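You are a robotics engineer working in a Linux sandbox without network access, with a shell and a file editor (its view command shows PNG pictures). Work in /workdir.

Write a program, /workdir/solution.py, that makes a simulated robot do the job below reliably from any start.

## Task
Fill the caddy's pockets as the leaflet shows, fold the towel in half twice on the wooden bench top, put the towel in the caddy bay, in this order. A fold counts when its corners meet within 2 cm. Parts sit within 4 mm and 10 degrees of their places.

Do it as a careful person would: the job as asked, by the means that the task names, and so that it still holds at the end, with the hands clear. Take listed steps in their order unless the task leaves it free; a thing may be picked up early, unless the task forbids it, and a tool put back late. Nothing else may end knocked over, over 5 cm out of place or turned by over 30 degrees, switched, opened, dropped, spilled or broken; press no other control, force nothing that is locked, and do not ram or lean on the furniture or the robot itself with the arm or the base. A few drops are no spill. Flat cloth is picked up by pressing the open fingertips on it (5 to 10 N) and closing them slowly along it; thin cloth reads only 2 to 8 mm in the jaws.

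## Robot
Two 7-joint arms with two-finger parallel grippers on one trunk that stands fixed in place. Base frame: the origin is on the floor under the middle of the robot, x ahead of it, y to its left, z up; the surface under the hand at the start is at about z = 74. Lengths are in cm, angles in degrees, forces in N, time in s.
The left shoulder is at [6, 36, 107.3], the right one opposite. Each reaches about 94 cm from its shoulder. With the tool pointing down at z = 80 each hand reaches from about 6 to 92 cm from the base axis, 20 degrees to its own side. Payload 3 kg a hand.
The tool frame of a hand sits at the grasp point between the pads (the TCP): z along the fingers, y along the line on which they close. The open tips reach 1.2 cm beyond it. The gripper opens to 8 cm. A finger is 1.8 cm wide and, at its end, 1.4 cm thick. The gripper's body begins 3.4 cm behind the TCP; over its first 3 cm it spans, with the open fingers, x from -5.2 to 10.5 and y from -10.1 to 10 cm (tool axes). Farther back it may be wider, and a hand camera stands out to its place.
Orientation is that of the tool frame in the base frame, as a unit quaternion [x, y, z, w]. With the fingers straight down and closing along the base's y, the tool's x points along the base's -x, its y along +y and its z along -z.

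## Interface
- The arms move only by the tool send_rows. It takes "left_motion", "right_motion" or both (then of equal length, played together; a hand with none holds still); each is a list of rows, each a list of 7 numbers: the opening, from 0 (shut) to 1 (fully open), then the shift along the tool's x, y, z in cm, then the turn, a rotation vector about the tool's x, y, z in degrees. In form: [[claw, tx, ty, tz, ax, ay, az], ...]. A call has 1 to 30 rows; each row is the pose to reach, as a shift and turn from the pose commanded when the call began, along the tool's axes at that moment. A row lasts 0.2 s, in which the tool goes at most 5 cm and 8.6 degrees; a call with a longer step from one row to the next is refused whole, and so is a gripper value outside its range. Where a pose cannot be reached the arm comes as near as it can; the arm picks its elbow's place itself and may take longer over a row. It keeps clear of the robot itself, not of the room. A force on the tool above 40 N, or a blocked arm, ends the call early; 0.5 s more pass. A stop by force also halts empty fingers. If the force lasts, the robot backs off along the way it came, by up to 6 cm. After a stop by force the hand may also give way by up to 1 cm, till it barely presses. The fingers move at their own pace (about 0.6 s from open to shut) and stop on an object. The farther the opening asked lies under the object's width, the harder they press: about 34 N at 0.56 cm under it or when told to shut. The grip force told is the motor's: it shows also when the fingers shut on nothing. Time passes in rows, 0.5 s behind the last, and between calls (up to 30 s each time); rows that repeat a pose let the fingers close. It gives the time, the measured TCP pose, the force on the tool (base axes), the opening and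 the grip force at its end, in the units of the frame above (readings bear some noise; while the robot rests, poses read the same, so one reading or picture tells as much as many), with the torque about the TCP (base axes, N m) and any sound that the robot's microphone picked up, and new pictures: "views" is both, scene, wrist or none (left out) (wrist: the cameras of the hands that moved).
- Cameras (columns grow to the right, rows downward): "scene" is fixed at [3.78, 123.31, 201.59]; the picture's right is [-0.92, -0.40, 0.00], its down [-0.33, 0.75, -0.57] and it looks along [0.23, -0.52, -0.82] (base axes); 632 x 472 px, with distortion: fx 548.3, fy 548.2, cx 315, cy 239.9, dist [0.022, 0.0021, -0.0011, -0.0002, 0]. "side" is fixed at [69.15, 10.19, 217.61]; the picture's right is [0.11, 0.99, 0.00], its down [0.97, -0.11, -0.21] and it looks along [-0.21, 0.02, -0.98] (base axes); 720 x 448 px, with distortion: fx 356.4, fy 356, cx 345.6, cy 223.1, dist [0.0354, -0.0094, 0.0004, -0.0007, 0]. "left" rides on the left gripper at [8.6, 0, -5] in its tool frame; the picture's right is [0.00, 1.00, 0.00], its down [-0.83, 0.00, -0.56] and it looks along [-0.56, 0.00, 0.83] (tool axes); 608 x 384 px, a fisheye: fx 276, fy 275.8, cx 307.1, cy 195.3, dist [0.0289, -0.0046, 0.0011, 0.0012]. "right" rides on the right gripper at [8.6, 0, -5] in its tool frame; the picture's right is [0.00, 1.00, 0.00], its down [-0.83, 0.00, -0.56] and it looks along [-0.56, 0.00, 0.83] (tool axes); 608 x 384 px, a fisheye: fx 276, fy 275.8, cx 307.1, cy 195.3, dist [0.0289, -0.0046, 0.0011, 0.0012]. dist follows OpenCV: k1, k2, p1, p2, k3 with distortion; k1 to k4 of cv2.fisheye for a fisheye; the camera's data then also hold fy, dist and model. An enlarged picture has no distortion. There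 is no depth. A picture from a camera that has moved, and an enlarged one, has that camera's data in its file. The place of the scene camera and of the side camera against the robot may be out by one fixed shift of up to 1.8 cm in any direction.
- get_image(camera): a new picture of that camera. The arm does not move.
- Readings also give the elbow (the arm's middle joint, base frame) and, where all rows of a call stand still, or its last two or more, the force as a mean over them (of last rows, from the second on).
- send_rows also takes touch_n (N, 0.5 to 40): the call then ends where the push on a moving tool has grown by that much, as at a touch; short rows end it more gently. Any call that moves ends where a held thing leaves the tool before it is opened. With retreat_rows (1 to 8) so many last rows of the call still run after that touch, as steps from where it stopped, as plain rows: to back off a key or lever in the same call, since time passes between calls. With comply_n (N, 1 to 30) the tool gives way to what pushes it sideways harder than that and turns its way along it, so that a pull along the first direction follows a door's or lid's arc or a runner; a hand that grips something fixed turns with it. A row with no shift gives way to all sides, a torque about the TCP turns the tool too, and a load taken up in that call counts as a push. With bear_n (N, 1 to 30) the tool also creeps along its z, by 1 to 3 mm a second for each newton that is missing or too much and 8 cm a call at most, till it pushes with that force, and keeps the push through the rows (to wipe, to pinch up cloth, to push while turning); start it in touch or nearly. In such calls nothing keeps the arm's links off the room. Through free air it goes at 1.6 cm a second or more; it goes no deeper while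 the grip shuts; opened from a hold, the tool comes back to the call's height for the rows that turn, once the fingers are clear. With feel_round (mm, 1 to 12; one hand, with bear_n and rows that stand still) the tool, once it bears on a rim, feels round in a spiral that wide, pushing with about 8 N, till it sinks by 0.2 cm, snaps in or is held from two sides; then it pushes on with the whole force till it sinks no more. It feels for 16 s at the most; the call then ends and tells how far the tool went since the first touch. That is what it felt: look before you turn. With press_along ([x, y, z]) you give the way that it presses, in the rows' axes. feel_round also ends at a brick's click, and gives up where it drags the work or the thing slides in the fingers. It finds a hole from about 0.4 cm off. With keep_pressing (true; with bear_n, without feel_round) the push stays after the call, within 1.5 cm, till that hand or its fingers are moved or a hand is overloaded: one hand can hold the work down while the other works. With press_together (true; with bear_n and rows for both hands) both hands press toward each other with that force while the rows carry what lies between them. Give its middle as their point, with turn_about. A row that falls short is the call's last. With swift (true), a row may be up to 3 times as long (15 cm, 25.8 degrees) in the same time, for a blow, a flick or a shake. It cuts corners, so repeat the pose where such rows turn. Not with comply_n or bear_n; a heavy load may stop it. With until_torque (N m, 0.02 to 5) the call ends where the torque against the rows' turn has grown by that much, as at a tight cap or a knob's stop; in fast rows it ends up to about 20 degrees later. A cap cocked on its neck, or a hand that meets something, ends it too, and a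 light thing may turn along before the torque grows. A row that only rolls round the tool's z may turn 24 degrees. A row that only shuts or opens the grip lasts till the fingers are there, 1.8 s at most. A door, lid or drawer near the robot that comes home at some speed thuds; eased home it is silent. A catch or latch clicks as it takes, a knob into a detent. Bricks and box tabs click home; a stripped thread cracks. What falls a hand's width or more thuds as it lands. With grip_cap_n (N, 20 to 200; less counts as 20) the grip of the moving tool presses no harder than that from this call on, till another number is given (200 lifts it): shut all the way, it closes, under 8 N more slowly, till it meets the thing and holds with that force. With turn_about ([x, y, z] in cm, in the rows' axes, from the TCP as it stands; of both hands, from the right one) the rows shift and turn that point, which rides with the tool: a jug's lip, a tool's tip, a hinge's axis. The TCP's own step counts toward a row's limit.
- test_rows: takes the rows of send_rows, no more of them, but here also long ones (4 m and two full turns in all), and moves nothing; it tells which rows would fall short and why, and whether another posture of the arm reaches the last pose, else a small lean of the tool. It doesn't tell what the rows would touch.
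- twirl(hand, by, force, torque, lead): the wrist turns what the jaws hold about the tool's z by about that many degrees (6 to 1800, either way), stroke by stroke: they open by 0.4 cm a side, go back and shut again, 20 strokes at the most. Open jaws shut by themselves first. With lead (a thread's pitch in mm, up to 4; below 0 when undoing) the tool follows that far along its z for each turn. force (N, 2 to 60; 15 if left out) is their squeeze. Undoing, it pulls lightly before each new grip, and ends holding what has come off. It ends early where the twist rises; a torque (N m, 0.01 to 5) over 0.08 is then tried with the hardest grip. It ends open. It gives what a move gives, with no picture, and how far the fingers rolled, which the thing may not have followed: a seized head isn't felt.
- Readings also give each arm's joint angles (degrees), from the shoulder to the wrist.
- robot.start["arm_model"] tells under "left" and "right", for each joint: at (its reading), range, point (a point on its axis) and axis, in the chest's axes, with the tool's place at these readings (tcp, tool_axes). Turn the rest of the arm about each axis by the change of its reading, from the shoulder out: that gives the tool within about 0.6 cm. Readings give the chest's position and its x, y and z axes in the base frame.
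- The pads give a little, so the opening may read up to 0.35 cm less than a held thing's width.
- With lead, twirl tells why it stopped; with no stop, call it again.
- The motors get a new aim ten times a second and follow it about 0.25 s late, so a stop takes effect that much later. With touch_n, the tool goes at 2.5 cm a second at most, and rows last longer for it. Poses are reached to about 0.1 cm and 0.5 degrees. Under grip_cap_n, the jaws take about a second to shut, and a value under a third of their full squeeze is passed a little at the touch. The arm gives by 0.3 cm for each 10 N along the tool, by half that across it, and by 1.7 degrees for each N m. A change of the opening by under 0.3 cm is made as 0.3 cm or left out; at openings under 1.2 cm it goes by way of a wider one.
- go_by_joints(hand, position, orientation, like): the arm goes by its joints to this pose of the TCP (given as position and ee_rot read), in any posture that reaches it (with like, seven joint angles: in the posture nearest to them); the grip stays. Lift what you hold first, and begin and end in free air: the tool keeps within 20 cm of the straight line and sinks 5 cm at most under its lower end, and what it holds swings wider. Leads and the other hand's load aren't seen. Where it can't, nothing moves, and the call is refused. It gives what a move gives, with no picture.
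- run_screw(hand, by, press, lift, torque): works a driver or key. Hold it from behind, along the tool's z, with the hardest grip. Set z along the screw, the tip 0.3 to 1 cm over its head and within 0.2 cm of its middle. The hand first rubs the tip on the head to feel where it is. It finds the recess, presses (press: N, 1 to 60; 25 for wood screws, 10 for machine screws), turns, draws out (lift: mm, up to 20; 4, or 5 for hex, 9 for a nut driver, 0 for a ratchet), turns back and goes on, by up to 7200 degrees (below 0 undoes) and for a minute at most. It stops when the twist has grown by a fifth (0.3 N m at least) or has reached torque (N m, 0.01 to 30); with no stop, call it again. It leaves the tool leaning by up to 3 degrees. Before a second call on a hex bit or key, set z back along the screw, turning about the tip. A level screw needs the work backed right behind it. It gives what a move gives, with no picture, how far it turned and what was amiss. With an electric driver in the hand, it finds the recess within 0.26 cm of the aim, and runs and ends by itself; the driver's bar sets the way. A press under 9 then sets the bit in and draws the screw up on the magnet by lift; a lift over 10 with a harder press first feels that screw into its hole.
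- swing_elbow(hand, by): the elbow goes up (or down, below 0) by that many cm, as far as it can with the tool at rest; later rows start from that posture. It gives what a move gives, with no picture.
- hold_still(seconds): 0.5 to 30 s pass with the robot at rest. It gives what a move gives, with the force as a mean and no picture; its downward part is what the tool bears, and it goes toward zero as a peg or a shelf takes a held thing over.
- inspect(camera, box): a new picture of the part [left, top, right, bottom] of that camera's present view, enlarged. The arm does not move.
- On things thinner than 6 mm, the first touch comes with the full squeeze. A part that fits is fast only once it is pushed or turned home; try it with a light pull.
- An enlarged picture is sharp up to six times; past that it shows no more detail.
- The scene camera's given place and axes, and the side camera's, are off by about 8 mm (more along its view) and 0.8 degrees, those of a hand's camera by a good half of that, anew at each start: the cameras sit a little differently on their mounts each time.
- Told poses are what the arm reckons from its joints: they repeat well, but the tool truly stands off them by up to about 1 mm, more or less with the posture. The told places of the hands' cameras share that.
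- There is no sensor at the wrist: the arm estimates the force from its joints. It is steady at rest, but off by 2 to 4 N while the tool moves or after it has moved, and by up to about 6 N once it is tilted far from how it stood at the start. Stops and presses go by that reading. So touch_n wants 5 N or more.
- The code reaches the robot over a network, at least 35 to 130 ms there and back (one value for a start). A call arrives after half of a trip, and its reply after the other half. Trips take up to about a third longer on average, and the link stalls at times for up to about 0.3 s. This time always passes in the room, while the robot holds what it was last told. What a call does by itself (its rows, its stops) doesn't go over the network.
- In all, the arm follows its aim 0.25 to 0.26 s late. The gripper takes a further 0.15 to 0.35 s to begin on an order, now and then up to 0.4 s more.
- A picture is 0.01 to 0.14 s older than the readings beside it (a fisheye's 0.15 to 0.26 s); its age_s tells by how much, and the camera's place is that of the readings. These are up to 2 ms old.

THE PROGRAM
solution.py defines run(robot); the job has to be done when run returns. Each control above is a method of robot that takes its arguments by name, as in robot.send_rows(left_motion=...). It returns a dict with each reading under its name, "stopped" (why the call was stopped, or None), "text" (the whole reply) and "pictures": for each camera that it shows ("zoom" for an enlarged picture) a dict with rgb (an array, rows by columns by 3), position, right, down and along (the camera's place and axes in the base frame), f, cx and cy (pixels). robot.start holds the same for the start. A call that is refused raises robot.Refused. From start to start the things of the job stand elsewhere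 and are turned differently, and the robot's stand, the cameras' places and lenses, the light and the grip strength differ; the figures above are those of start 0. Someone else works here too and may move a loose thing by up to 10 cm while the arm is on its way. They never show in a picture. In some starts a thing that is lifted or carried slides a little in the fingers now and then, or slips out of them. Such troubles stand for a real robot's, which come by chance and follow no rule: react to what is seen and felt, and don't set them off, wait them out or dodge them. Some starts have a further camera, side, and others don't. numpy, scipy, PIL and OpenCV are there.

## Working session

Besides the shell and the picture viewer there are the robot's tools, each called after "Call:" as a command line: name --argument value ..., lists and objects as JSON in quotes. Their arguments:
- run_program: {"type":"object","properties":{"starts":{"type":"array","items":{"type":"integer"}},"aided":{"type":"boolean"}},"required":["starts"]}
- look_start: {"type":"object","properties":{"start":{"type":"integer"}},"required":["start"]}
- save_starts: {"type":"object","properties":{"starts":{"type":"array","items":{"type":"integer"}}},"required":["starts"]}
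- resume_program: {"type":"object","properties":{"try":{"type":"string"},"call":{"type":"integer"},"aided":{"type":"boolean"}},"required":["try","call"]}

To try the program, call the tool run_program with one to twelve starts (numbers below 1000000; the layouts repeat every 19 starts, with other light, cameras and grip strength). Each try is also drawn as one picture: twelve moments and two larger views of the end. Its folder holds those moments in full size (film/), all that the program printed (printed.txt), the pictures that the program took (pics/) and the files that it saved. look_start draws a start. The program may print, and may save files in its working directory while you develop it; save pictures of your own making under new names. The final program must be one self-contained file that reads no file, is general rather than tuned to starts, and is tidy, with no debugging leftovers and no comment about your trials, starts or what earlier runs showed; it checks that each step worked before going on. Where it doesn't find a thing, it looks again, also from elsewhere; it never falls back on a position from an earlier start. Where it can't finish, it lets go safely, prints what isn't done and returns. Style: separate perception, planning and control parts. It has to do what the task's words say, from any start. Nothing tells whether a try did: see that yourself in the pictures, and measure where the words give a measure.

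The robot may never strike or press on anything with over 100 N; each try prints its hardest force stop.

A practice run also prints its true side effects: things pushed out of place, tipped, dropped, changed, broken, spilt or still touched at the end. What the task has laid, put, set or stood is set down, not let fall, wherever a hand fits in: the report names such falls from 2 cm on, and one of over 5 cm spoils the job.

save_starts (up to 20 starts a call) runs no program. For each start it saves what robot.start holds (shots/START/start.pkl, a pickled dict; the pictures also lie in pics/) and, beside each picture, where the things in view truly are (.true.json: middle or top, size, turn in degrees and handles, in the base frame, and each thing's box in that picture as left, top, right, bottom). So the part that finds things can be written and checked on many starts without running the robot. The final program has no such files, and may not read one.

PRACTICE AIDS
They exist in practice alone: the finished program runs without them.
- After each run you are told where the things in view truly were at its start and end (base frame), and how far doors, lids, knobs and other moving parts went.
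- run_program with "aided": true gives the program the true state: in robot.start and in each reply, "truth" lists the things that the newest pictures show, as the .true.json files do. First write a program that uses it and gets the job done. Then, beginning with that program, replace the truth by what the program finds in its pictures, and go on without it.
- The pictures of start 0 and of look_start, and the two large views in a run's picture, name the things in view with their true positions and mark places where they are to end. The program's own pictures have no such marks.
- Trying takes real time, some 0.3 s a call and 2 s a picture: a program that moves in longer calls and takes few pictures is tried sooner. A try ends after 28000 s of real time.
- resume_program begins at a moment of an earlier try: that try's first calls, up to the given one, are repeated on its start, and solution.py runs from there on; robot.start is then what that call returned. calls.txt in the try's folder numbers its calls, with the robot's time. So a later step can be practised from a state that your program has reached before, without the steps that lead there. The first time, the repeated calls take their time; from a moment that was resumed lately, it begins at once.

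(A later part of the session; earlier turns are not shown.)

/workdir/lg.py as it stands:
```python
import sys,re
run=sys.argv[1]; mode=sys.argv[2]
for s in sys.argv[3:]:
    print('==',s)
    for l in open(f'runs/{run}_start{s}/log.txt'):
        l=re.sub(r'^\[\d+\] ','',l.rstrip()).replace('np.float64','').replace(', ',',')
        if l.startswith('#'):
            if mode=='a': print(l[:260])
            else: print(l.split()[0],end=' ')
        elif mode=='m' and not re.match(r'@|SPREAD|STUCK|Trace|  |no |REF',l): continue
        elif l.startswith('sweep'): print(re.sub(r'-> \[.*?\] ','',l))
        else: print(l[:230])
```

```bash
cd /workdir && wc -l src/*.py && python lg.py 038 m 1 4 10 9
```

```text
   118 src/a_head.py
   155 src/b_models.py
   285 src/c_view.py
   390 src/d_find.py
   127 src/d_towel.py
   316 src/e_plan.py
   116 src/e_towel.py
   116 src/f_control.py
   254 src/g_parts.py
   324 src/h_towel.py
     5 src/z_run.py
  2206 total
== 1
#0 no edge None
#1    53.1 stopped in row 7 (left hand): the force on the tool passed i l [44.39 40.53 75.36] F[-0.3  0.5  4.5] w2.3 [[1.92,0.29]]
#2 #3 #4 #5 #6 #7 no edge None
#8    159.6 stopped in row 6 (left hand): the force on the tool passed i l [48.93 48.83 75.35] F[-1.3  3.3  2.5] w4.5 [[2.67,0.97]]
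#9 #10 #11 #12 #13 #14 SPREAD 225.0
#15 #16 #17 #18 #19 no edge Edge(left=array([34.69,69.11,74.15]),right=array([30.06,30.86,74.15]))
#20 #21 #22 #23 #24 #25 #26 #27 #28 #29 #30 #31 #32 #33 no edge None
#34 #35 #36 #37 #38 #39 #40 #41 #42 SPREAD 568.7
#43 #44 #45 #46 @ held 1 pairs 3.7 5.5 max 38.9 [[33.4,64.0,74.7],[37.1,63.7,75.2],[40.8,25.9,76.9],[35.9,25.6,74.4]] [32.41 63.81 74.15] [36.13 25.52 74.15]
@ released 1 pairs 2.0 2.4 max 38.5 [[33.4,64.0,74.7],[35.3,63.6,74.3],[37.6,26.2,76.0],[35.9,25.6,74.4]]
#47 @ FOLD1 pairs 1.7 2.0 max 38.1 [[30.3,63.1,74.6],[32.0,63.0,74.2],[35.1,27.2,75.1],[35.4,25.3,74.4]] [32.41 63.81 74.15] [36.13 25.52 74.15]
#48 @ held 2 pairs 0.6 0.6 max 7.7 [[30.2,63.1,74.2],[30.6,62.6,74.3],[32.3,56.6,77.7],[32.8,56.9,77.5]] [30.05 63.6  74.15]
@ released 2 pairs 0.6 3.3 max 3.4 [[30.2,63.1,74.1],[30.6,62.7,74.3],[30.3,64.4,76.9],[30.8,61.1,76.8]]
#49 @ FOLD2 pairs 0.5 6.2 max 6.2 [[30.2,63.4,74.1],[30.5,63.0,74.3],[30.9,68.0,76.0],[30.8,61.9,77.2]] [30.05 63.6  74.15]
@ carry pairs 0.6 7.5 max 7.5 [[30.8,63.9,74.2],[31.2,63.5,74.3],[32.0,68.4,76.0],[31.3,61.0,77.2]] [39.17 50.43 77.  ]
@ carry pairs 0.6 7.6 max 7.6 [[36.0,41.4,74.2],[36.3,40.9,74.3],[37.5,45.7,76.0],[36.2,38.3,77.1]] [43.13 28.02 79.  ]
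@ carry pairs 0.6 7.6 max 7.6 [[36.5,33.7,74.2],[36.7,33.1,74.3],[38.1,37.8,76.1],[36.6,30.4,77.1]] [43.6  20.02 79.  ]
@ carry pairs 1.6 3.9 max 5.2 [[36.4,26.4,74.1],[36.5,25.3,75.2],[37.1,30.5,75.0],[35.9,26.9,74.1]] [45.58 14.02 78.2 ]
@ carry pairs 1.9 3.8 max 5.7 [[35.7,19.0,75.7],[36.3,17.3,75.1],[34.6,21.9,78.0],[35.0,18.2,77.4]] [50.57 11.5  77.6 ]
@ carry pairs 2.1 3.9 max 5.8 [[42.0,10.4,74.8],[43.8,9.3,75.0],[39.0,12.6,75.4],[41.4,9.6,74.7]] [59.07 11.97 77.3 ]
#50 @ STOWED pairs 2.0 3.8 max 5.8 [[42.4,10.2,74.8],[44.1,9.1,75.0],[39.4,12.4,75.4],[41.8,9.5,74.7]]
== 4
#0 no edge None
#1 #2 #3 #4 #5 #6 #7 #8 #9 #10 SPREAD 146.7
#11 #12 #13 #14 #15 no edge Edge(left=array([35.15,67.62,74.15]),right=array([31.05,28.7 ,74.15]))
#16 #17 #18 #19 #20 #21 #22 SPREAD 252.3
#23 #24 #25 #26 @ held 1 pairs 4.4 3.3 max 39.5 [[36.0,67.6,75.1],[31.7,66.7,74.7],[36.3,28.1,74.1],[39.1,29.0,75.5]] [31.49 66.26 74.15] [34.25 28.16 74.15]
@ released 1 pairs 2.4 1.3 max 39.4 [[34.0,67.4,74.5],[31.7,66.8,74.7],[36.5,28.1,74.1],[37.4,28.8,74.7]]
#27 @ FOLD1 pairs 1.3 1.9 max 39.1 [[33.2,67.1,74.2],[31.9,66.9,74.4],[37.3,28.2,74.1],[39.0,29.0,74.2]] [31.49 66.26 74.15] [34.25 28.16 74.15]
#28 @ held 2 pairs 1.4 5.3 max 8.9 [[33.2,66.9,74.3],[31.8,66.7,74.4],[33.0,58.5,77.3],[36.7,62.2,76.6]] [32.   66.95 74.15]
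@ released 2 pairs 1.3 4.5 max 4.5 [[33.2,67.1,74.3],[31.9,66.9,74.3],[30.2,66.1,75.5],[34.5,66.7,76.8]]
#29 @ FOLD2 pairs 1.3 4.6 max 4.6 [[33.1,67.3,74.3],[31.8,67.0,74.3],[29.9,66.2,75.4],[34.2,66.9,76.8]] [32.   66.95 74.15]
@ carry pairs 1.4 4.6 max 4.6 [[33.7,66.9,74.2],[32.3,66.8,74.3],[30.3,65.1,75.5],[34.7,65.7,76.8]] [38.92 51.03 77.  ]
@ carry pairs 1.4 4.6 max 4.6 [[38.5,43.1,74.2],[37.1,43.0,74.3],[35.0,41.2,75.5],[39.4,41.8,76.8]] [43.09 27.97 79.  ]
@ carry pairs 1.4 4.8 max 4.8 [[39.0,35.9,74.2],[37.6,35.8,74.3],[35.4,33.6,75.5],[39.9,34.4,76.9]] [43.56 19.97 79.  ]
@ carry pairs 1.4 6.0 max 6.0 [[38.5,28.9,74.3],[37.1,28.8,74.3],[34.8,24.8,74.1],[39.5,27.4,76.8]] [45.54 13.96 78.2 ]
@ carry pairs 1.5 6.7 max 6.7 [[36.8,21.6,76.5],[35.5,20.9,76.2],[35.0,16.5,77.3],[38.7,21.7,79.4]] [50.53 11.44 77.6 ]
@ carry pairs 1.3 6.7 max 6.7 [[41.1,12.1,74.9],[40.4,11.0,75.1],[43.3,6.7,74.8],[43.1,12.8,77.5]] [59.03 11.91 77.3 ]
#30 @ STOWED pairs 1.3 6.7 max 6.7 [[41.2,12.1,74.9],[40.5,11.0,75.1],[43.3,6.7,74.8],[43.2,12.8,77.5]]
== 10
#0 no edge None
#1 #2 #3 #4 #5 #6 #7 no edge None
#8 #9 #10 #11 #12 #13 #14 #15 no edge Edge(left=array([36.26,61.57,74.15]),right=array([45.81,24.08,74.15]))
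#16    169.3 stopped in row 8 (left hand): the force on the tool passed i l [48.72 26.02 75.37] F[1.9 0.2 1.3] w1.52 [[1.52,0.34]]
#17 #18 #19 #20 #21 #22 #23    232.9 stopped in row 7 (left hand): the force on the tool passed i l [39.41 55.66 75.33] F[ 0.9 -0.1  1.6] w2.51 [[2.1,0.54]]
#24 #25 SPREAD 276.1
#26 #27 #28 #29 #30 no edge None
#31 #32 #33 #34 #35 #36 #37 #38 #39 #40 #41 #42 #43 #44 no edge None
#45 #46 #47 #48 #49 #50 #51 #52 #53 #54 #55 #56 #57 #58 no edge None
#59 #60 #61 #62 #63 #64 #65 #66 #67 #68 #69 #70 #71 #72 #73 #74 no edge None
#75 #76 #77    SHORT [[0.32,0.39],[1.8,1.78]] [<[62.86 62.35 80.  ] yaw 90.0 z [ 0.   -0.15 -0.99]>,<[62.86 32.81 82.07] yaw -90.0 z [ 0.    0.64 -0.77]>] time_s: 867.6 | left_position: [62.79,62.67,79.99] | left_ee_rot: [0.706,0.704,-0.052,0
   SHORT [[8.24,0.0],[8.43,0.26]] [<[60.04 62.68 87.99] yaw 89.8 z [ 0.   -0.15 -0.99]>,<[64.07 32.76 91.  ] yaw -89.8 z [-0.    0.62 -0.79]>] time_s: 869.7 | left_position: [62.15,62.57,80.03] | left_ee_rot: [0.706,0.704,-0.052,0
   SHORT [[60.88,38.23]] [<[ 38.   -22.52 102.  ] yaw -90.0 z [-0.  0. -1.]>] time_s: 871.4 | left_position: [62.14,62.58,80.04] | left_ee_rot: [0.706,0.704,-0.052,0.054] | left_wrist_force: [1.6,-0.8,0.9] | left_moment: [-0.03,0.
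#78 no edge None
#79    SHORT [[25.23,0.26],[28.33,28.2]] [<[44.2  53.94 84.  ] yaw 110.0 z [ 0. -0. -1.]>,<[38.   18.48 98.  ] yaw -90.0 z [ 0.    0.17 -0.98]>] time_s: 897.9 | left_position: [40.27,36.02,101.33] | left_ee_rot: [0.572,0.82,-0.001,0.0
   SHORT [[59.59,37.72]] [<[ 38.   -22.52 102.  ] yaw -90.0 z [ 0.  0. -1.]>] time_s: 900.5 | left_position: [40.29,36.01,101.32] | left_ee_rot: [0.572,0.82,-0.001,0.001] | left_wrist_force: [1.6,-0.8,-1.2] | left_moment: [-0.04,0
   SHORT [[59.6,37.79]] [<[ 38.   -22.52 102.  ] yaw -90.0 z [-0.  0. -1.]>] time_s: 909.5 | left_position: [47.18,59.51,88.06] | left_ee_rot: [0.707,0.707,0.001,-0.003] | left_wrist_force: [1.6,-0.1,-1.2] | left_moment: [-0.17,0.
#80 no edge None
#81    SHORT [[46.73,0.2],[27.05,27.79]] [<[44.2  53.94 84.  ] yaw 110.0 z [ 0. -0. -1.]>,<[38.   18.48 98.  ] yaw -90.0 z [ 0.    0.17 -0.98]>] time_s: 935.3 | left_position: [37.29,21.31,116.73] | left_ee_rot: [0.573,0.82,-0.001,0.0
   SHORT [[59.47,37.79]] [<[ 38.   -22.52 102.  ] yaw -90.0 z [-0.  0. -1.]>] time_s: 937.1 | left_position: [37.29,21.29,116.72] | left_ee_rot: [0.574,0.819,-0.002,0.001] | left_wrist_force: [0.0,-0.3,0.1] | left_moment: [-0.17,-
   SHORT [[13.87,19.95]] [<[ 44.    32.48 112.  ] yaw 90.0 z [-0. -0. -1.]>] time_s: 937.9 | left_position: [37.3,21.29,116.72] | left_ee_rot: [0.574,0.819,-0.002,0.001] | left_wrist_force: [-0.1,-0.2,0.1] | left_moment: [-0.17,-0
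   SHORT [[54.49,19.95]] [<[50.   59.48 80.  ] yaw 90.0 z [-0. -0. -1.]>] time_s: 938.7 | left_position: [37.29,21.29,116.72] | left_ee_rot: [0.574,0.819,-0.002,0.001] | left_wrist_force: [-0.1,-0.3,0.1] | left_moment: [-0.16,-0.0
   SHORT [[8.46,0.11]] [<[ 39.87  22.23 124.72] yaw 110.0 z [-0. -0. -1.]>] time_s: 940.3 | left_position: [37.3,21.3,116.71] | left_ee_rot: [0.574,0.819,-0.001,0.001] | left_wrist_force: [-0.1,-0.4,0.5] | left_moment: [-0.17,-0.0
   SHORT [[59.4,37.1]] [<[ 38.   -22.52 102.  ] yaw -90.0 z [-0.  0. -1.]>] time_s: 941.4 | left_position: [37.3,21.29,116.72] | left_ee_rot: [0.574,0.819,-0.001,0.001] | left_wrist_force: [0.3,-0.3,0.0] | left_moment: [-0.15,0.03
#82 no edge None
#83    SHORT [[48.32,0.32],[27.02,27.1]] [<[44.2  53.94 84.  ] yaw 110.0 z [ 0. -0. -1.]>,<[38.   18.48 98.  ] yaw -90.0 z [ 0.    0.17 -0.98]>] time_s: 969.0 | left_position: [37.02,20.07,117.71] | left_ee_rot: [0.576,0.818,-0.001,0.
   SHORT [[59.37,37.1]] [<[ 38.   -22.52 102.  ] yaw -90.0 z [ 0.  0. -1.]>] time_s: 970.8 | left_position: [37.02,20.05,117.72] | left_ee_rot: [0.576,0.818,0.0,0.0] | left_wrist_force: [1.9,-0.7,-0.4] | left_moment: [-0.09,0.12,0
   SHORT [[15.36,19.7]] [<[ 44.    32.48 112.  ] yaw 90.0 z [ 0. -0. -1.]>] time_s: 971.6 | left_position: [37.02,20.05,117.72] | left_ee_rot: [0.576,0.818,0.0,0.0] | left_wrist_force: [1.7,-0.6,-0.4] | left_moment: [-0.1,0.11,0.1
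   SHORT [[56.09,19.7]] [<[50.   59.48 80.  ] yaw 90.0 z [ 0. -0. -1.]>] time_s: 972.4 | left_position: [37.02,20.05,117.72] | left_ee_rot: [0.576,0.818,0.0,0.0] | left_wrist_force: [1.7,-0.5,-0.5] | left_moment: [-0.1,0.11,0.13] 
   SHORT [[8.46,0.0]] [<[ 39.61  20.98 125.72] yaw 109.7 z [-0.  0. -1.]>] time_s: 973.7 | left_position: [37.02,20.05,117.72] | left_ee_rot: [0.576,0.818,0.0,0.0] | left_wrist_force: [1.9,-0.4,0.0] | left_moment: [-0.13,0.13,0.13
   SHORT [[59.3,37.11]] [<[ 38.   -22.52 102.  ] yaw -90.0 z [ 0.  0. -1.]>] time_s: 974.7 | left_position: [37.02,20.04,117.72] | left_ee_rot: [0.576,0.818,0.0,0.0] | left_wrist_force: [1.8,-0.7,-0.1] | left_moment: [-0.1,0.12,0.
#84 no edge None
   SHORT [[59.32,37.11]] [<[ 38.   -22.52 102.  ] yaw -90.0 z [ 0.  0. -1.]>] time_s: 983.6 | left_position: [47.0,53.43,106.73] | left_ee_rot: [0.699,0.701,0.101,-0.099] | left_wrist_force: [0.8,-0.6,0.0] | left_moment: [-0.21,-0
#85 no edge None
   SHORT [[59.25,37.11]] [<[ 38.   -22.52 102.  ] yaw -90.0 z [ 0.  0. -1.]>] time_s: 991.9 | left_position: [47.0,53.62,106.81] | left_ee_rot: [0.7,0.7,0.101,-0.097] | left_wrist_force: [1.4,0.7,-0.7] | left_moment: [-0.34,0.15,0
#86 no edge None
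   SHORT [[59.17,36.7]] [<[ 38.   -22.52 102.  ] yaw -90.0 z [ 0.  0. -1.]>] time_s: 1000.2 | left_position: [46.96,53.53,106.73] | left_ee_rot: [0.7,0.7,0.1,-0.097] | left_wrist_force: [1.4,1.2,0.2] | left_moment: [-0.35,0.04,0.2
STUCK the towel could not be spread out
== 9
#0 no edge None
#1 #2 #3 #4 #5 #6 no edge None
#7    97.1 stopped in row 7 (left hand): the force on the tool passed i l [33.66 53.01 75.36] F[-0.2  1.1  4.3] w2.52 [[2.01,0.37]]
#8 #9 #10 #11 #12 #13 no edge None
#14 #15 #16 #17 #18 #19 #20 #21 no edge None
#22 #23 #24 #25 #26 #27 #28 #29 #30 no edge None
#31 #32 #33 #34 #35    SHORT [[2.07,0.11],[2.76,2.99]] [<[56.15 76.01 80.4 ] yaw 90.0 z [ 0. -0. -1.]>,<[56.15 38.72 80.  ] yaw -90.0 z [ 0.    0.64 -0.77]>] time_s: 279.4 | left_position: [54.38,76.12,81.46] | left_ee_rot: [0.707,0.707,0.001,0.0] | 
#36 no edge None
#37 #38 #39 #40 #41 #42 #43 no edge None
#44 #45 #46 #47 #48 #49 #50 #51 no edge None
#52 #53 #54    SHORT [[5.84,0.51],[7.84,6.72]] [<[58.24 74.62 80.  ] yaw 90.0 z [ 0. -0. -1.]>,<[58.24 40.12 80.23] yaw -90.0 z [ 0.    0.64 -0.77]>] time_s: 436.6 | left_position: [53.62,74.64,83.57] | left_ee_rot: [0.71,0.704,0.001,-0.001] 
#55 no edge None
#56 #57 #58 #59    SHORT [[3.19,13.84]] [<[32.24 40.37 89.45] yaw -159.9 z [ 0.21  0.11 -0.97]>] time_s: 482.6 | left_position: [45.63,70.53,84.04] | left_ee_rot: [0.573,0.82,0.0,0.0] | left_wrist_force: [0.1,0.3,-0.4] | left_moment: [-0.02,-0.05
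#60 no edge None
#61    SHORT [[5.97,8.93]] [<[32.96 40.58 76.85] yaw 5.7 z [-0.    0.03 -1.  ]>] time_s: 506.4 | left_position: [33.13,40.55,82.82] | left_ee_rot: [0.992,0.127,-0.003,-0.012] | left_wrist_force: [0.5,0.6,-0.2] | left_moment: [0.05,-0.
STUCK the towel could not be spread out
```

```bash
cd /workdir && cat src/h_towel.py
```

```text
# ======================================================================================
# The job, second step: the towel is spread out, folded and laid in the bay
# ======================================================================================

class Cloth:
    """The hands' ways of handling cloth."""

    def __init__(self, arms):
        self.arms, self.sweeper = arms, {}

    def holds(self, hand):
        return self.arms.openings[hand] == 0 and 0.06 < self.arms.width(hand) < 2.0

    def way(self, hand):
        """The level direction from the pinning finger to the sweeping one."""
        return unit(self.arms.pose(hand).R[:, 1] * (1, 1, 0)) * self.sweeper[hand]

    def raised(self, hand, height):
        pose = self.arms.pose(hand)
        return pose.shifted(Z * max(TABLE + height - pose.p[2], 0))

    def hover(self, pinch):
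        """Bring open jaws over their place, by way of a safe height."""
        return self.arms.follow({pinch.hand: [Step(self.raised(pinch.hand, 14)), Step(pinch.pose(lift=14), pinch.opening)]})

    def sweep(self, *pinches):
        """Press the finger tips down and close them along the cloth. Tells whether each hand has got it."""
        arms = self.arms
        self.sweeper.update({p.hand: np.sign(p.pose().R[:, 1] @ p.way) for p in pinches})
        if (arms.follow({p.hand: [Step(p.pose(lift=7), p.opening), Step(p.pose(lift=1.4))] for p in pinches}, speed=3)
                and arms.follow({p.hand: [Step(p.pose())] for p in pinches}, speed=0.6)):
            arms.follow({p.hand: [Step(rows=3), Step(p.pose(closed=1), 0.0, rows=7), Step()] for p in pinches}, bear_n=7)
        if arms.reply['stopped']:
            arms.follow({p.hand: [Step(opening=0.0), Step(rows=2)] for p in pinches})
        LOG('sweep', *[f'{p.hand} {p.edge[:2]} yaw {p.yaw:.0f} -> {arms.pose(p.hand).p} w{arms.width(p.hand)}' for p in pinches])  # DEV
        return all(self.holds(p.hand) for p in pinches)

    def release(self, *hands, opening=5.5):
        """Let the sweeping fingers go back, so that the cloth springs flat again; then lift the hands off."""
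        ends = {hand: self.arms.pose(hand).shifted(self.way(hand) * opening / 2) for hand in hands}
        self.arms.follow({hand: [Step(end, opening, rows=4), Step(rows=2), Step(end.shifted(8 * Z))]
                          for hand, end in ends.items()}, speed=2.5)

    def smooth(self, *edges):
        """Stroke the cloth flat toward some edges, each given as a pinch, by pressing shut fingers on it and parting them."""
        def pose(edge, inside, lift=0.0):
            return replace(edge, depth=inside, step=0.0).pose(closed=1, lift=lift)

        if (self.arms.follow({e.hand: [Step(pose(e, 7.2, 6), 0.3), Step(pose(e, 7.2, 1.8))] for e in edges}, speed=3)
                and self.arms.follow({e.hand: [Step(pose(e, 7.2, 0.2))] for e in edges}, speed=0.6)):
            self.arms.follow({e.hand: [Step(rows=2), Step(pose(e, 6.6, 0.2), OPEN, rows=8), Step()] for e in edges}, bear_n=4)
        self.arms.follow({e.hand: [Step(self.raised(e.hand, 10))] for e in edges}, speed=3)

    def lead(self, *poses, **options):
        """Lead both hands through pairs of poses. Tells whether they got there and still hold the cloth."""
        done = self.arms.follow({hand: [Step(pair[hand]) for pair in poses] for hand in HANDS}, **options)
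        return done and all(self.holds(hand) for hand in HANDS)


def abreast(x, y, height, span):
    """Poses of the hands side by side, the right one at y. Close together, they lean away from each other."""
    pitch = -np.clip(2 * (34 - span), 0, 25)
    return {hand: cloth_pose(hand, (x, y + span * (hand == 'left'), TABLE + height), pitch=pitch) for hand in HANDS}


class Folding:
    """Spreads the towel out on the bench, folds it twice and lays it in the caddy's bay."""

    def __init__(self, arms, scene):
        self.arms, self.scene, self.cloth = arms, scene, Cloth(arms)
        self.relief = self.wall = self.right_end = None
        self.missed = []

    # ---- looking

    def prepare(self):
        """Calibrate the left camera on the caddy, and map what stands around the towel."""
        arms, scene, views = self.arms, self.scene, []
        arms.go('right', self.cloth.raised('right', 22), PARKING['right'])
        for spot, yaw, slant, distance in (((0, 38, 0), 0, 20, 42), ((0, 6, 0), 20, 20, 38), ((0, 2, 2), -70, 35, 32),
                                           ((2, 2, 2), -170, 12, 32), ((0, 45, 0), -110, 20, 40)):
            arms.go('left', viewpoint('left', scene.caddy(spot), yaw, slant, distance), opening=OPEN)
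            views.append(arms.look('left'))
            if len(views) == 1:
                balance_colours(views[0])
        scene.move_caddy(calibrate(views[:4], scene.caddy, scene.parts, inertia=60))
        scene.leaflet = find_leaflet(views, scene.caddy) or scene.leaflet
        map_benches(views, scene)
        towel = ndimage.binary_dilation(sum(find_towel([view], scene.caddy).mask for view in views[::4]), iterations=12)
        scene.clutter &= sample(np.float32(towel), (GROUND - BENCH_GRID[0, 0])[..., 1::-1] / CELL_CM) < 0.5
        self.relief = Relief(scene, clutter_height=4.2)
        self.wall = scene.caddy(np.array([(-15.3, 14.2, 0), (15.3, 14.2, 0)]))[:, 1].max()
        beyond = GROUND[scene.clutter & (abs(GROUND[..., 0] - 43) < 8) & (GROUND[..., 1] > self.wall + 30)]
        self.right_end = np.clip(beyond[:, 1].min(initial=np.inf) - TOWEL_LONG - 0.8, self.wall + 3.2, self.wall + 4.5)
        LOG('shirts', beyond[:, 1].min(initial=np.inf) - self.wall)  # DEV
        LOG('prepared', scene.caddy, arms.mounts['left'].error, 'leaflet', scene.leaflet, 'wall', self.wall)  # DEV

    def see(self, hand, height=0.0):
        view = self.arms.look(hand)
        outline = find_towel([view], self.scene.caddy, height)
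        SHOW(self.arms, view, outline)  # DEV
        return outline

    def survey(self, y=24, yaws=(0, -90), height=0.0):
        """The towel's outline, seen from above a spot so far to the left of the caddy."""
        views = []
        for yaw in yaws:
            self.arms.go('left', self.cloth.raised('left', 18),
                         viewpoint('left', vec(47, self.wall + y, TABLE), yaw, 18, 42), opening=OPEN)
            views.append(self.arms.look('left'))
        outline = find_towel(views, self.scene.caddy, height)
        SHOW(self.arms, views[0], outline)  # DEV
        return outline

    # ---- spreading out

    def misses(self, point):
        return sum(np.linalg.norm(point - spot) < 4 for spot in self.missed)

    def doubt(self, corner):
        """How unpromising a corner is to pinch, with the misses so far."""
        return corner.doubt + 0.8 * self.misses(corner.tip)

    def take(self, hand, corners):
        """Pinch the first of some corners that the hand can get at."""
        for corner in corners:
            step = 0.6 if self.misses(corner.tip) % 2 else 0.2
            pinch = plan_pinch(hand, corner, self.relief, step)
            if pinch and self.cloth.hover(pinch):
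                closer = self.see(hand).nearest(corner.tip, 2.5)
                if (self.cloth.sweep(closer and plan_pinch(hand, closer, self.relief, step) or pinch)
                        and self.arms.go(hand, self.cloth.raised(hand, 7), speed=2) and self.cloth.holds(hand)):
                    return True
                self.missed.append(corner.tip)
                self.cloth.release(hand)
                return False
        return False

    def hand_over(self):
        """Trail the towel from the left hand, so that the right one can take the corner that hangs lowest."""
        arms, cloth = self.arms, self.cloth
        spot, way = vec(39, self.wall + 6, TABLE), turn(Z, 78) @ X

        def along(distance, height):
            return cloth_pose('left', at_height(spot + distance * way, height), -70)

        distance = 25
        if not (arms.go('left', cloth.raised('left', 14), along(12, 44), along(-15, 49), speed=3.5)
                and arms.follow({'left': [Step(rows=3), Step(along(5, 29)), Step(along(distance, 10))],
                                 'right': [Step(), Step(), Step(cloth_pose('right', (38, self.wall - 5, 98), 90, -10), OPEN)]},
                                speed=2.5)):
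            return False
        self.missed = []
        while distance < 47 and cloth.holds('left'):
            outline = self.see('right')
            tips = [corner for corner in outline.corners if corner.doubt < 1.0 and plan_pinch('right', corner, self.relief)
                    and np.linalg.norm((corner.tip - arms.pose('left').p)[:2]) > 27]
            if tips:
                return self.take('right', sorted(tips, key=self.doubt))
            rear = outline.points[:, 1].min(initial=np.inf) - self.wall
            if rear > 16:
                break
            distance += 3.5
            arms.go('left', along(distance, 10), speed=1.5)
        return False

    def stretch(self):
        """Lift the towel between both hands and draw it taut. Returns the distance between them, or None."""
        arms, cloth, y = self.arms, self.cloth, self.wall + 2
        span = np.clip(np.linalg.norm(arms.pose('left').p - arms.pose('right').p) - 3, 22, 44)
        if not cloth.lead({hand: cloth.raised(hand, 12) for hand in HANDS}, abreast(39, y, 34, span), speed=4):
            return None
        slack = arms.force('right')
        tr = []  # DEV
        while span < 48 and (arms.force('right') - slack)[1] < 2.0:
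            span += 1.3
            if not (arms.go('left', abreast(39, y, 34, span)['left']) and all(cloth.holds(hand) for hand in HANDS)):
                return None
            tr.append((round(float(span), 1), round(float((arms.force('right') - slack)[1]), 1)))  # DEV
        LOG('stretched', tr[-4:], len(tr), slack, arms.width('left'), arms.width('right'))  # DEV
        return span - 1.0

    def lay(self, span, height):
        """Lay the hanging towel down, its lowest edge along the bench's near edge, till the hands are at a height."""
        hang = min(TOWEL_LONG * TOWEL_SHORT / (span + 2 * INSET), TOWEL_LONG) - 4.5
        y = self.right_end + (TOWEL_LONG - span) / 2
        end = {hand: pose.shifted(Z * max(self.relief.lift_needed(pose(hand_points(0))), 0))
               for hand, pose in abreast(NEAR_EDGE + hang + 3.5 - height, y, height, span).items()}
        return (self.cloth.lead(abreast(37, y, hang + 6, span), abreast(NEAR_EDGE - 5, y, hang + 7, span), speed=3.5)
                and self.cloth.lead(abreast(NEAR_EDGE - 5, y, hang + 6, span), abreast(NEAR_EDGE - 4, y, hang, span), end, speed=2))

    def lowest_edge(self):
        """The edge that lies on the bench after a lay, if it is a flat long one."""
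        ends = [min([corner for corner in self.see(hand).corners if corner.doubt < 0.8 and corner.tip[0] < NEAR_EDGE + 6
                     and abs(corner.tip[1] - self.arms.pose(hand).p[1]) < 6], key=lambda c: c.doubt, default=None)
                for hand in HANDS]
        return Edge(ends[0].tip, ends[1].tip) if all(ends) and is_edge(*ends, TOWEL_LONG) else None

    def try_partners(self):
        """With the right hand keeping its hold, let the left one take other corners till a long edge lies flat."""
        for _ in range(4):
            span = self.stretch()
            if span is None or not self.lay(span, 6):
                return
            self.cloth.release('left')
            outline, held = self.survey(28, yaws=(-90,)), self.arms.pose('right').p
            if near_edge(outline):
                return
            corners = [corner for corner in outline.corners if np.linalg.norm((corner.tip - held)[:2]) > 26]
            LOG('choice', [(corner, round(float(corner.doubt + partner_cost(corner, held)), 1), round(float(np.linalg.norm(corner.tip - held)), 1)) for corner in corners])  # DEV
            if not self.take('left', sorted(corners, key=lambda corner: corner.doubt + partner_cost(corner, held))):
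                return

    def let_go(self):
        """Lay down whatever the hands hold, and take the right one out of the way."""
        arms, cloth = self.arms, self.cloth
        shut = [hand for hand in HANDS if arms.openings[hand] == 0]
        holder = next((hand for hand in shut if cloth.holds(hand)), None)
        if holder and arms.pose(holder).p[2] > TABLE + 20:
            other = 'right' if holder == 'left' else 'left'
            arms.set_jaws(other, OPEN)
            arms.go(other, cloth.raised(other, 26), self.aside(other))
            arms.go(holder, cloth_pose(holder, (44, self.wall + 9, TABLE + 38)), speed=3)
            arms.go(holder, cloth_pose(holder, (50, self.wall + 36, 80) if holder == 'left' else (39, self.wall + 6, 82)), speed=2.5)
            shut = [holder]
        elif holder == 'left' and arms.pose('left').p[1] > self.wall + 44:
            arms.go('left', cloth_pose('left', (52, self.wall + 38, 82)), speed=2.5)
        if shut:
            cloth.release(*shut)
        arms.go('right', cloth.raised('right', 16), self.aside('right'))

    def aside(self, hand):
        return cloth_pose(hand, (38, self.wall + (50 if hand == 'left' else -46), TABLE + 28))

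    def spread(self):
        """Bring the towel to lie with a long edge flat along the bench's near edge, and return that edge."""
        for _ in range(10):
            outline = self.survey()
            edge = near_edge(outline)
            if edge and all(edge.pinch(hand).fits(self.relief) and self.misses(edge.hold_point(hand)) < 2 for hand in HANDS):
                return edge
            LOG('no edge', edge)  # DEV
            if self.take('left', sorted(outline.corners, key=self.doubt)) and self.hand_over():
                self.try_partners()
            self.let_go()
        raise Stuck('the towel could not be spread out')

    # ---- folding

    def fold_lengthwise(self, edge):
        """Lift the towel by its near edge, lay its lower half down and bring the held edge onto the lowest one."""
        cloth, span = self.cloth, np.linalg.norm(edge.left - edge.right) - 2 * INSET
        if not all(cloth.hover(edge.pinch(hand)) for hand in HANDS):
            return None
        ends = [self.see(hand).nearest(end, 2.0) for hand, end in zip(HANDS, (edge.left, edge.right))]
        if not all(ends):
            return None
        edge = Edge(ends[0].tip, ends[1].tip)
        if not cloth.sweep(*[edge.pinch(hand) for hand in HANDS]):
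            self.missed.append(edge.left)
            return None
        if not (cloth.lead({hand: cloth.raised(hand, 10) for hand in HANDS}, speed=3) and self.lay(span, 12)):
            return None
        edge = self.lowest_edge()
        if edge is None:
            return None
        paths = {hand: [cloth_pose(hand, point, edge.pinch(hand).yaw)
                        for point in landing(edge.hold_point(hand), edge.inward, TOWEL_SHORT / 2, 4.8, 2.4)] for hand in HANDS}
        if not cloth.lead(*[dict(zip(HANDS, pair)) for pair in zip(*paths.values())], speed=1.5):
            return None
        MARK(self.arms, 'held 1', edge.left, edge.right)  # DEV
        cloth.release(*HANDS)
        MARK(self.arms, 'released 1')  # DEV
        cloth.smooth(*[edge.pinch(hand) for hand in HANDS])
        return edge

    def fold_across(self, edge):
        """Lay the right end of the strip onto the left one."""
        arms, cloth, half = self.arms, self.cloth, TOWEL_LONG / 2
        outline = self.survey(yaws=(0,))
        MARK(self.arms, 'FOLD1', edge.left, edge.right)  # DEV
        ends = [outline.nearest(end, 3.0) for end in (edge.left, edge.right)]
        edge = Edge(ends[0].tip, ends[1].tip) if all(ends) else edge
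        along, inset = edge.along, 6.0 * edge.inward
        pinch = Pinch('left', edge.right + inset, -along, yaw_along(along, 0), margin=0.8, step=0.3)
        if not (pinch.fits(self.relief) and cloth.hover(pinch) and cloth.sweep(pinch)):
            LOG('no pinch', pinch.fits(self.relief), pinch)  # DEV
            return None
        crease, radius = at_height(pinch.edge + half * along, 1.4), half - 5.2
        arms.go('left', *[cloth_pose('left', crease + radius * (np.sin(angle) * Z - np.cos(angle) * along), pinch.yaw)
                          for angle in np.radians((25, 55, 90))], speed=2)
        target = self.see('left').nearest(edge.left, 3.0)
        target = target.tip if target else edge.left
        arms.go('left', *[cloth_pose('left', point, pinch.yaw) for point in landing(target + inset, -along, half, 4.6, 3.0)],
                speed=1.5)
        MARK(self.arms, 'held 2', target)  # DEV
        cloth.sweeper['left'] *= -1
        cloth.release('left')
        MARK(self.arms, 'released 2')  # DEV
        cloth.smooth(Pinch('left', target + inset - along, along, pinch.yaw))
        return Edge(target, target - half * along)

    def stow(self, edge):
        """Draw the packet by its last crease over the caddy's wall and round into the bay."""
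        arms, cloth, caddy = self.arms, self.cloth, self.scene.caddy
        outline = self.survey(32, height=0.6)
        MARK(self.arms, 'FOLD2', edge.left)  # DEV
        spine = outline.extent(edge.along)[0] * edge.along + outline.extent(edge.inward).mean() * edge.inward
        pinch = Pinch('left', spine, -edge.along, yaw_along(edge.along, 0), margin=1.6, step=0.5)
        if not (cloth.hover(pinch) and cloth.sweep(pinch)):
            return False
        start = arms.pose('left')
        path = [Pose(at_height(start.p - 2 * edge.along, 3.0), start.R)]
        path += [Pose(caddy(point), tool_turn(yaw, pitch)) for point, yaw, pitch in (
            ((-7.5, 19, 5.0), 0, 0), ((-7.0, 11, 5.0), 3, 0), ((-5.0, 5, 4.2), 15, 5), ((0, 2.5, 3.6), 45, 12), ((8.5, 3, 3.3), 72, 12))]
        for pose in path:  # DEV
            arms.go('left', pose, speed=1.5); MARK(arms, 'carry', pose.p)  # DEV
        arms.go('left', path[-1], speed=1.5)
        cloth.release('left', opening=3.0)
        self.survey(-9, yaws=(0,), height=1.0)
        MARK(self.arms, 'STOWED')  # DEV
        return True
```

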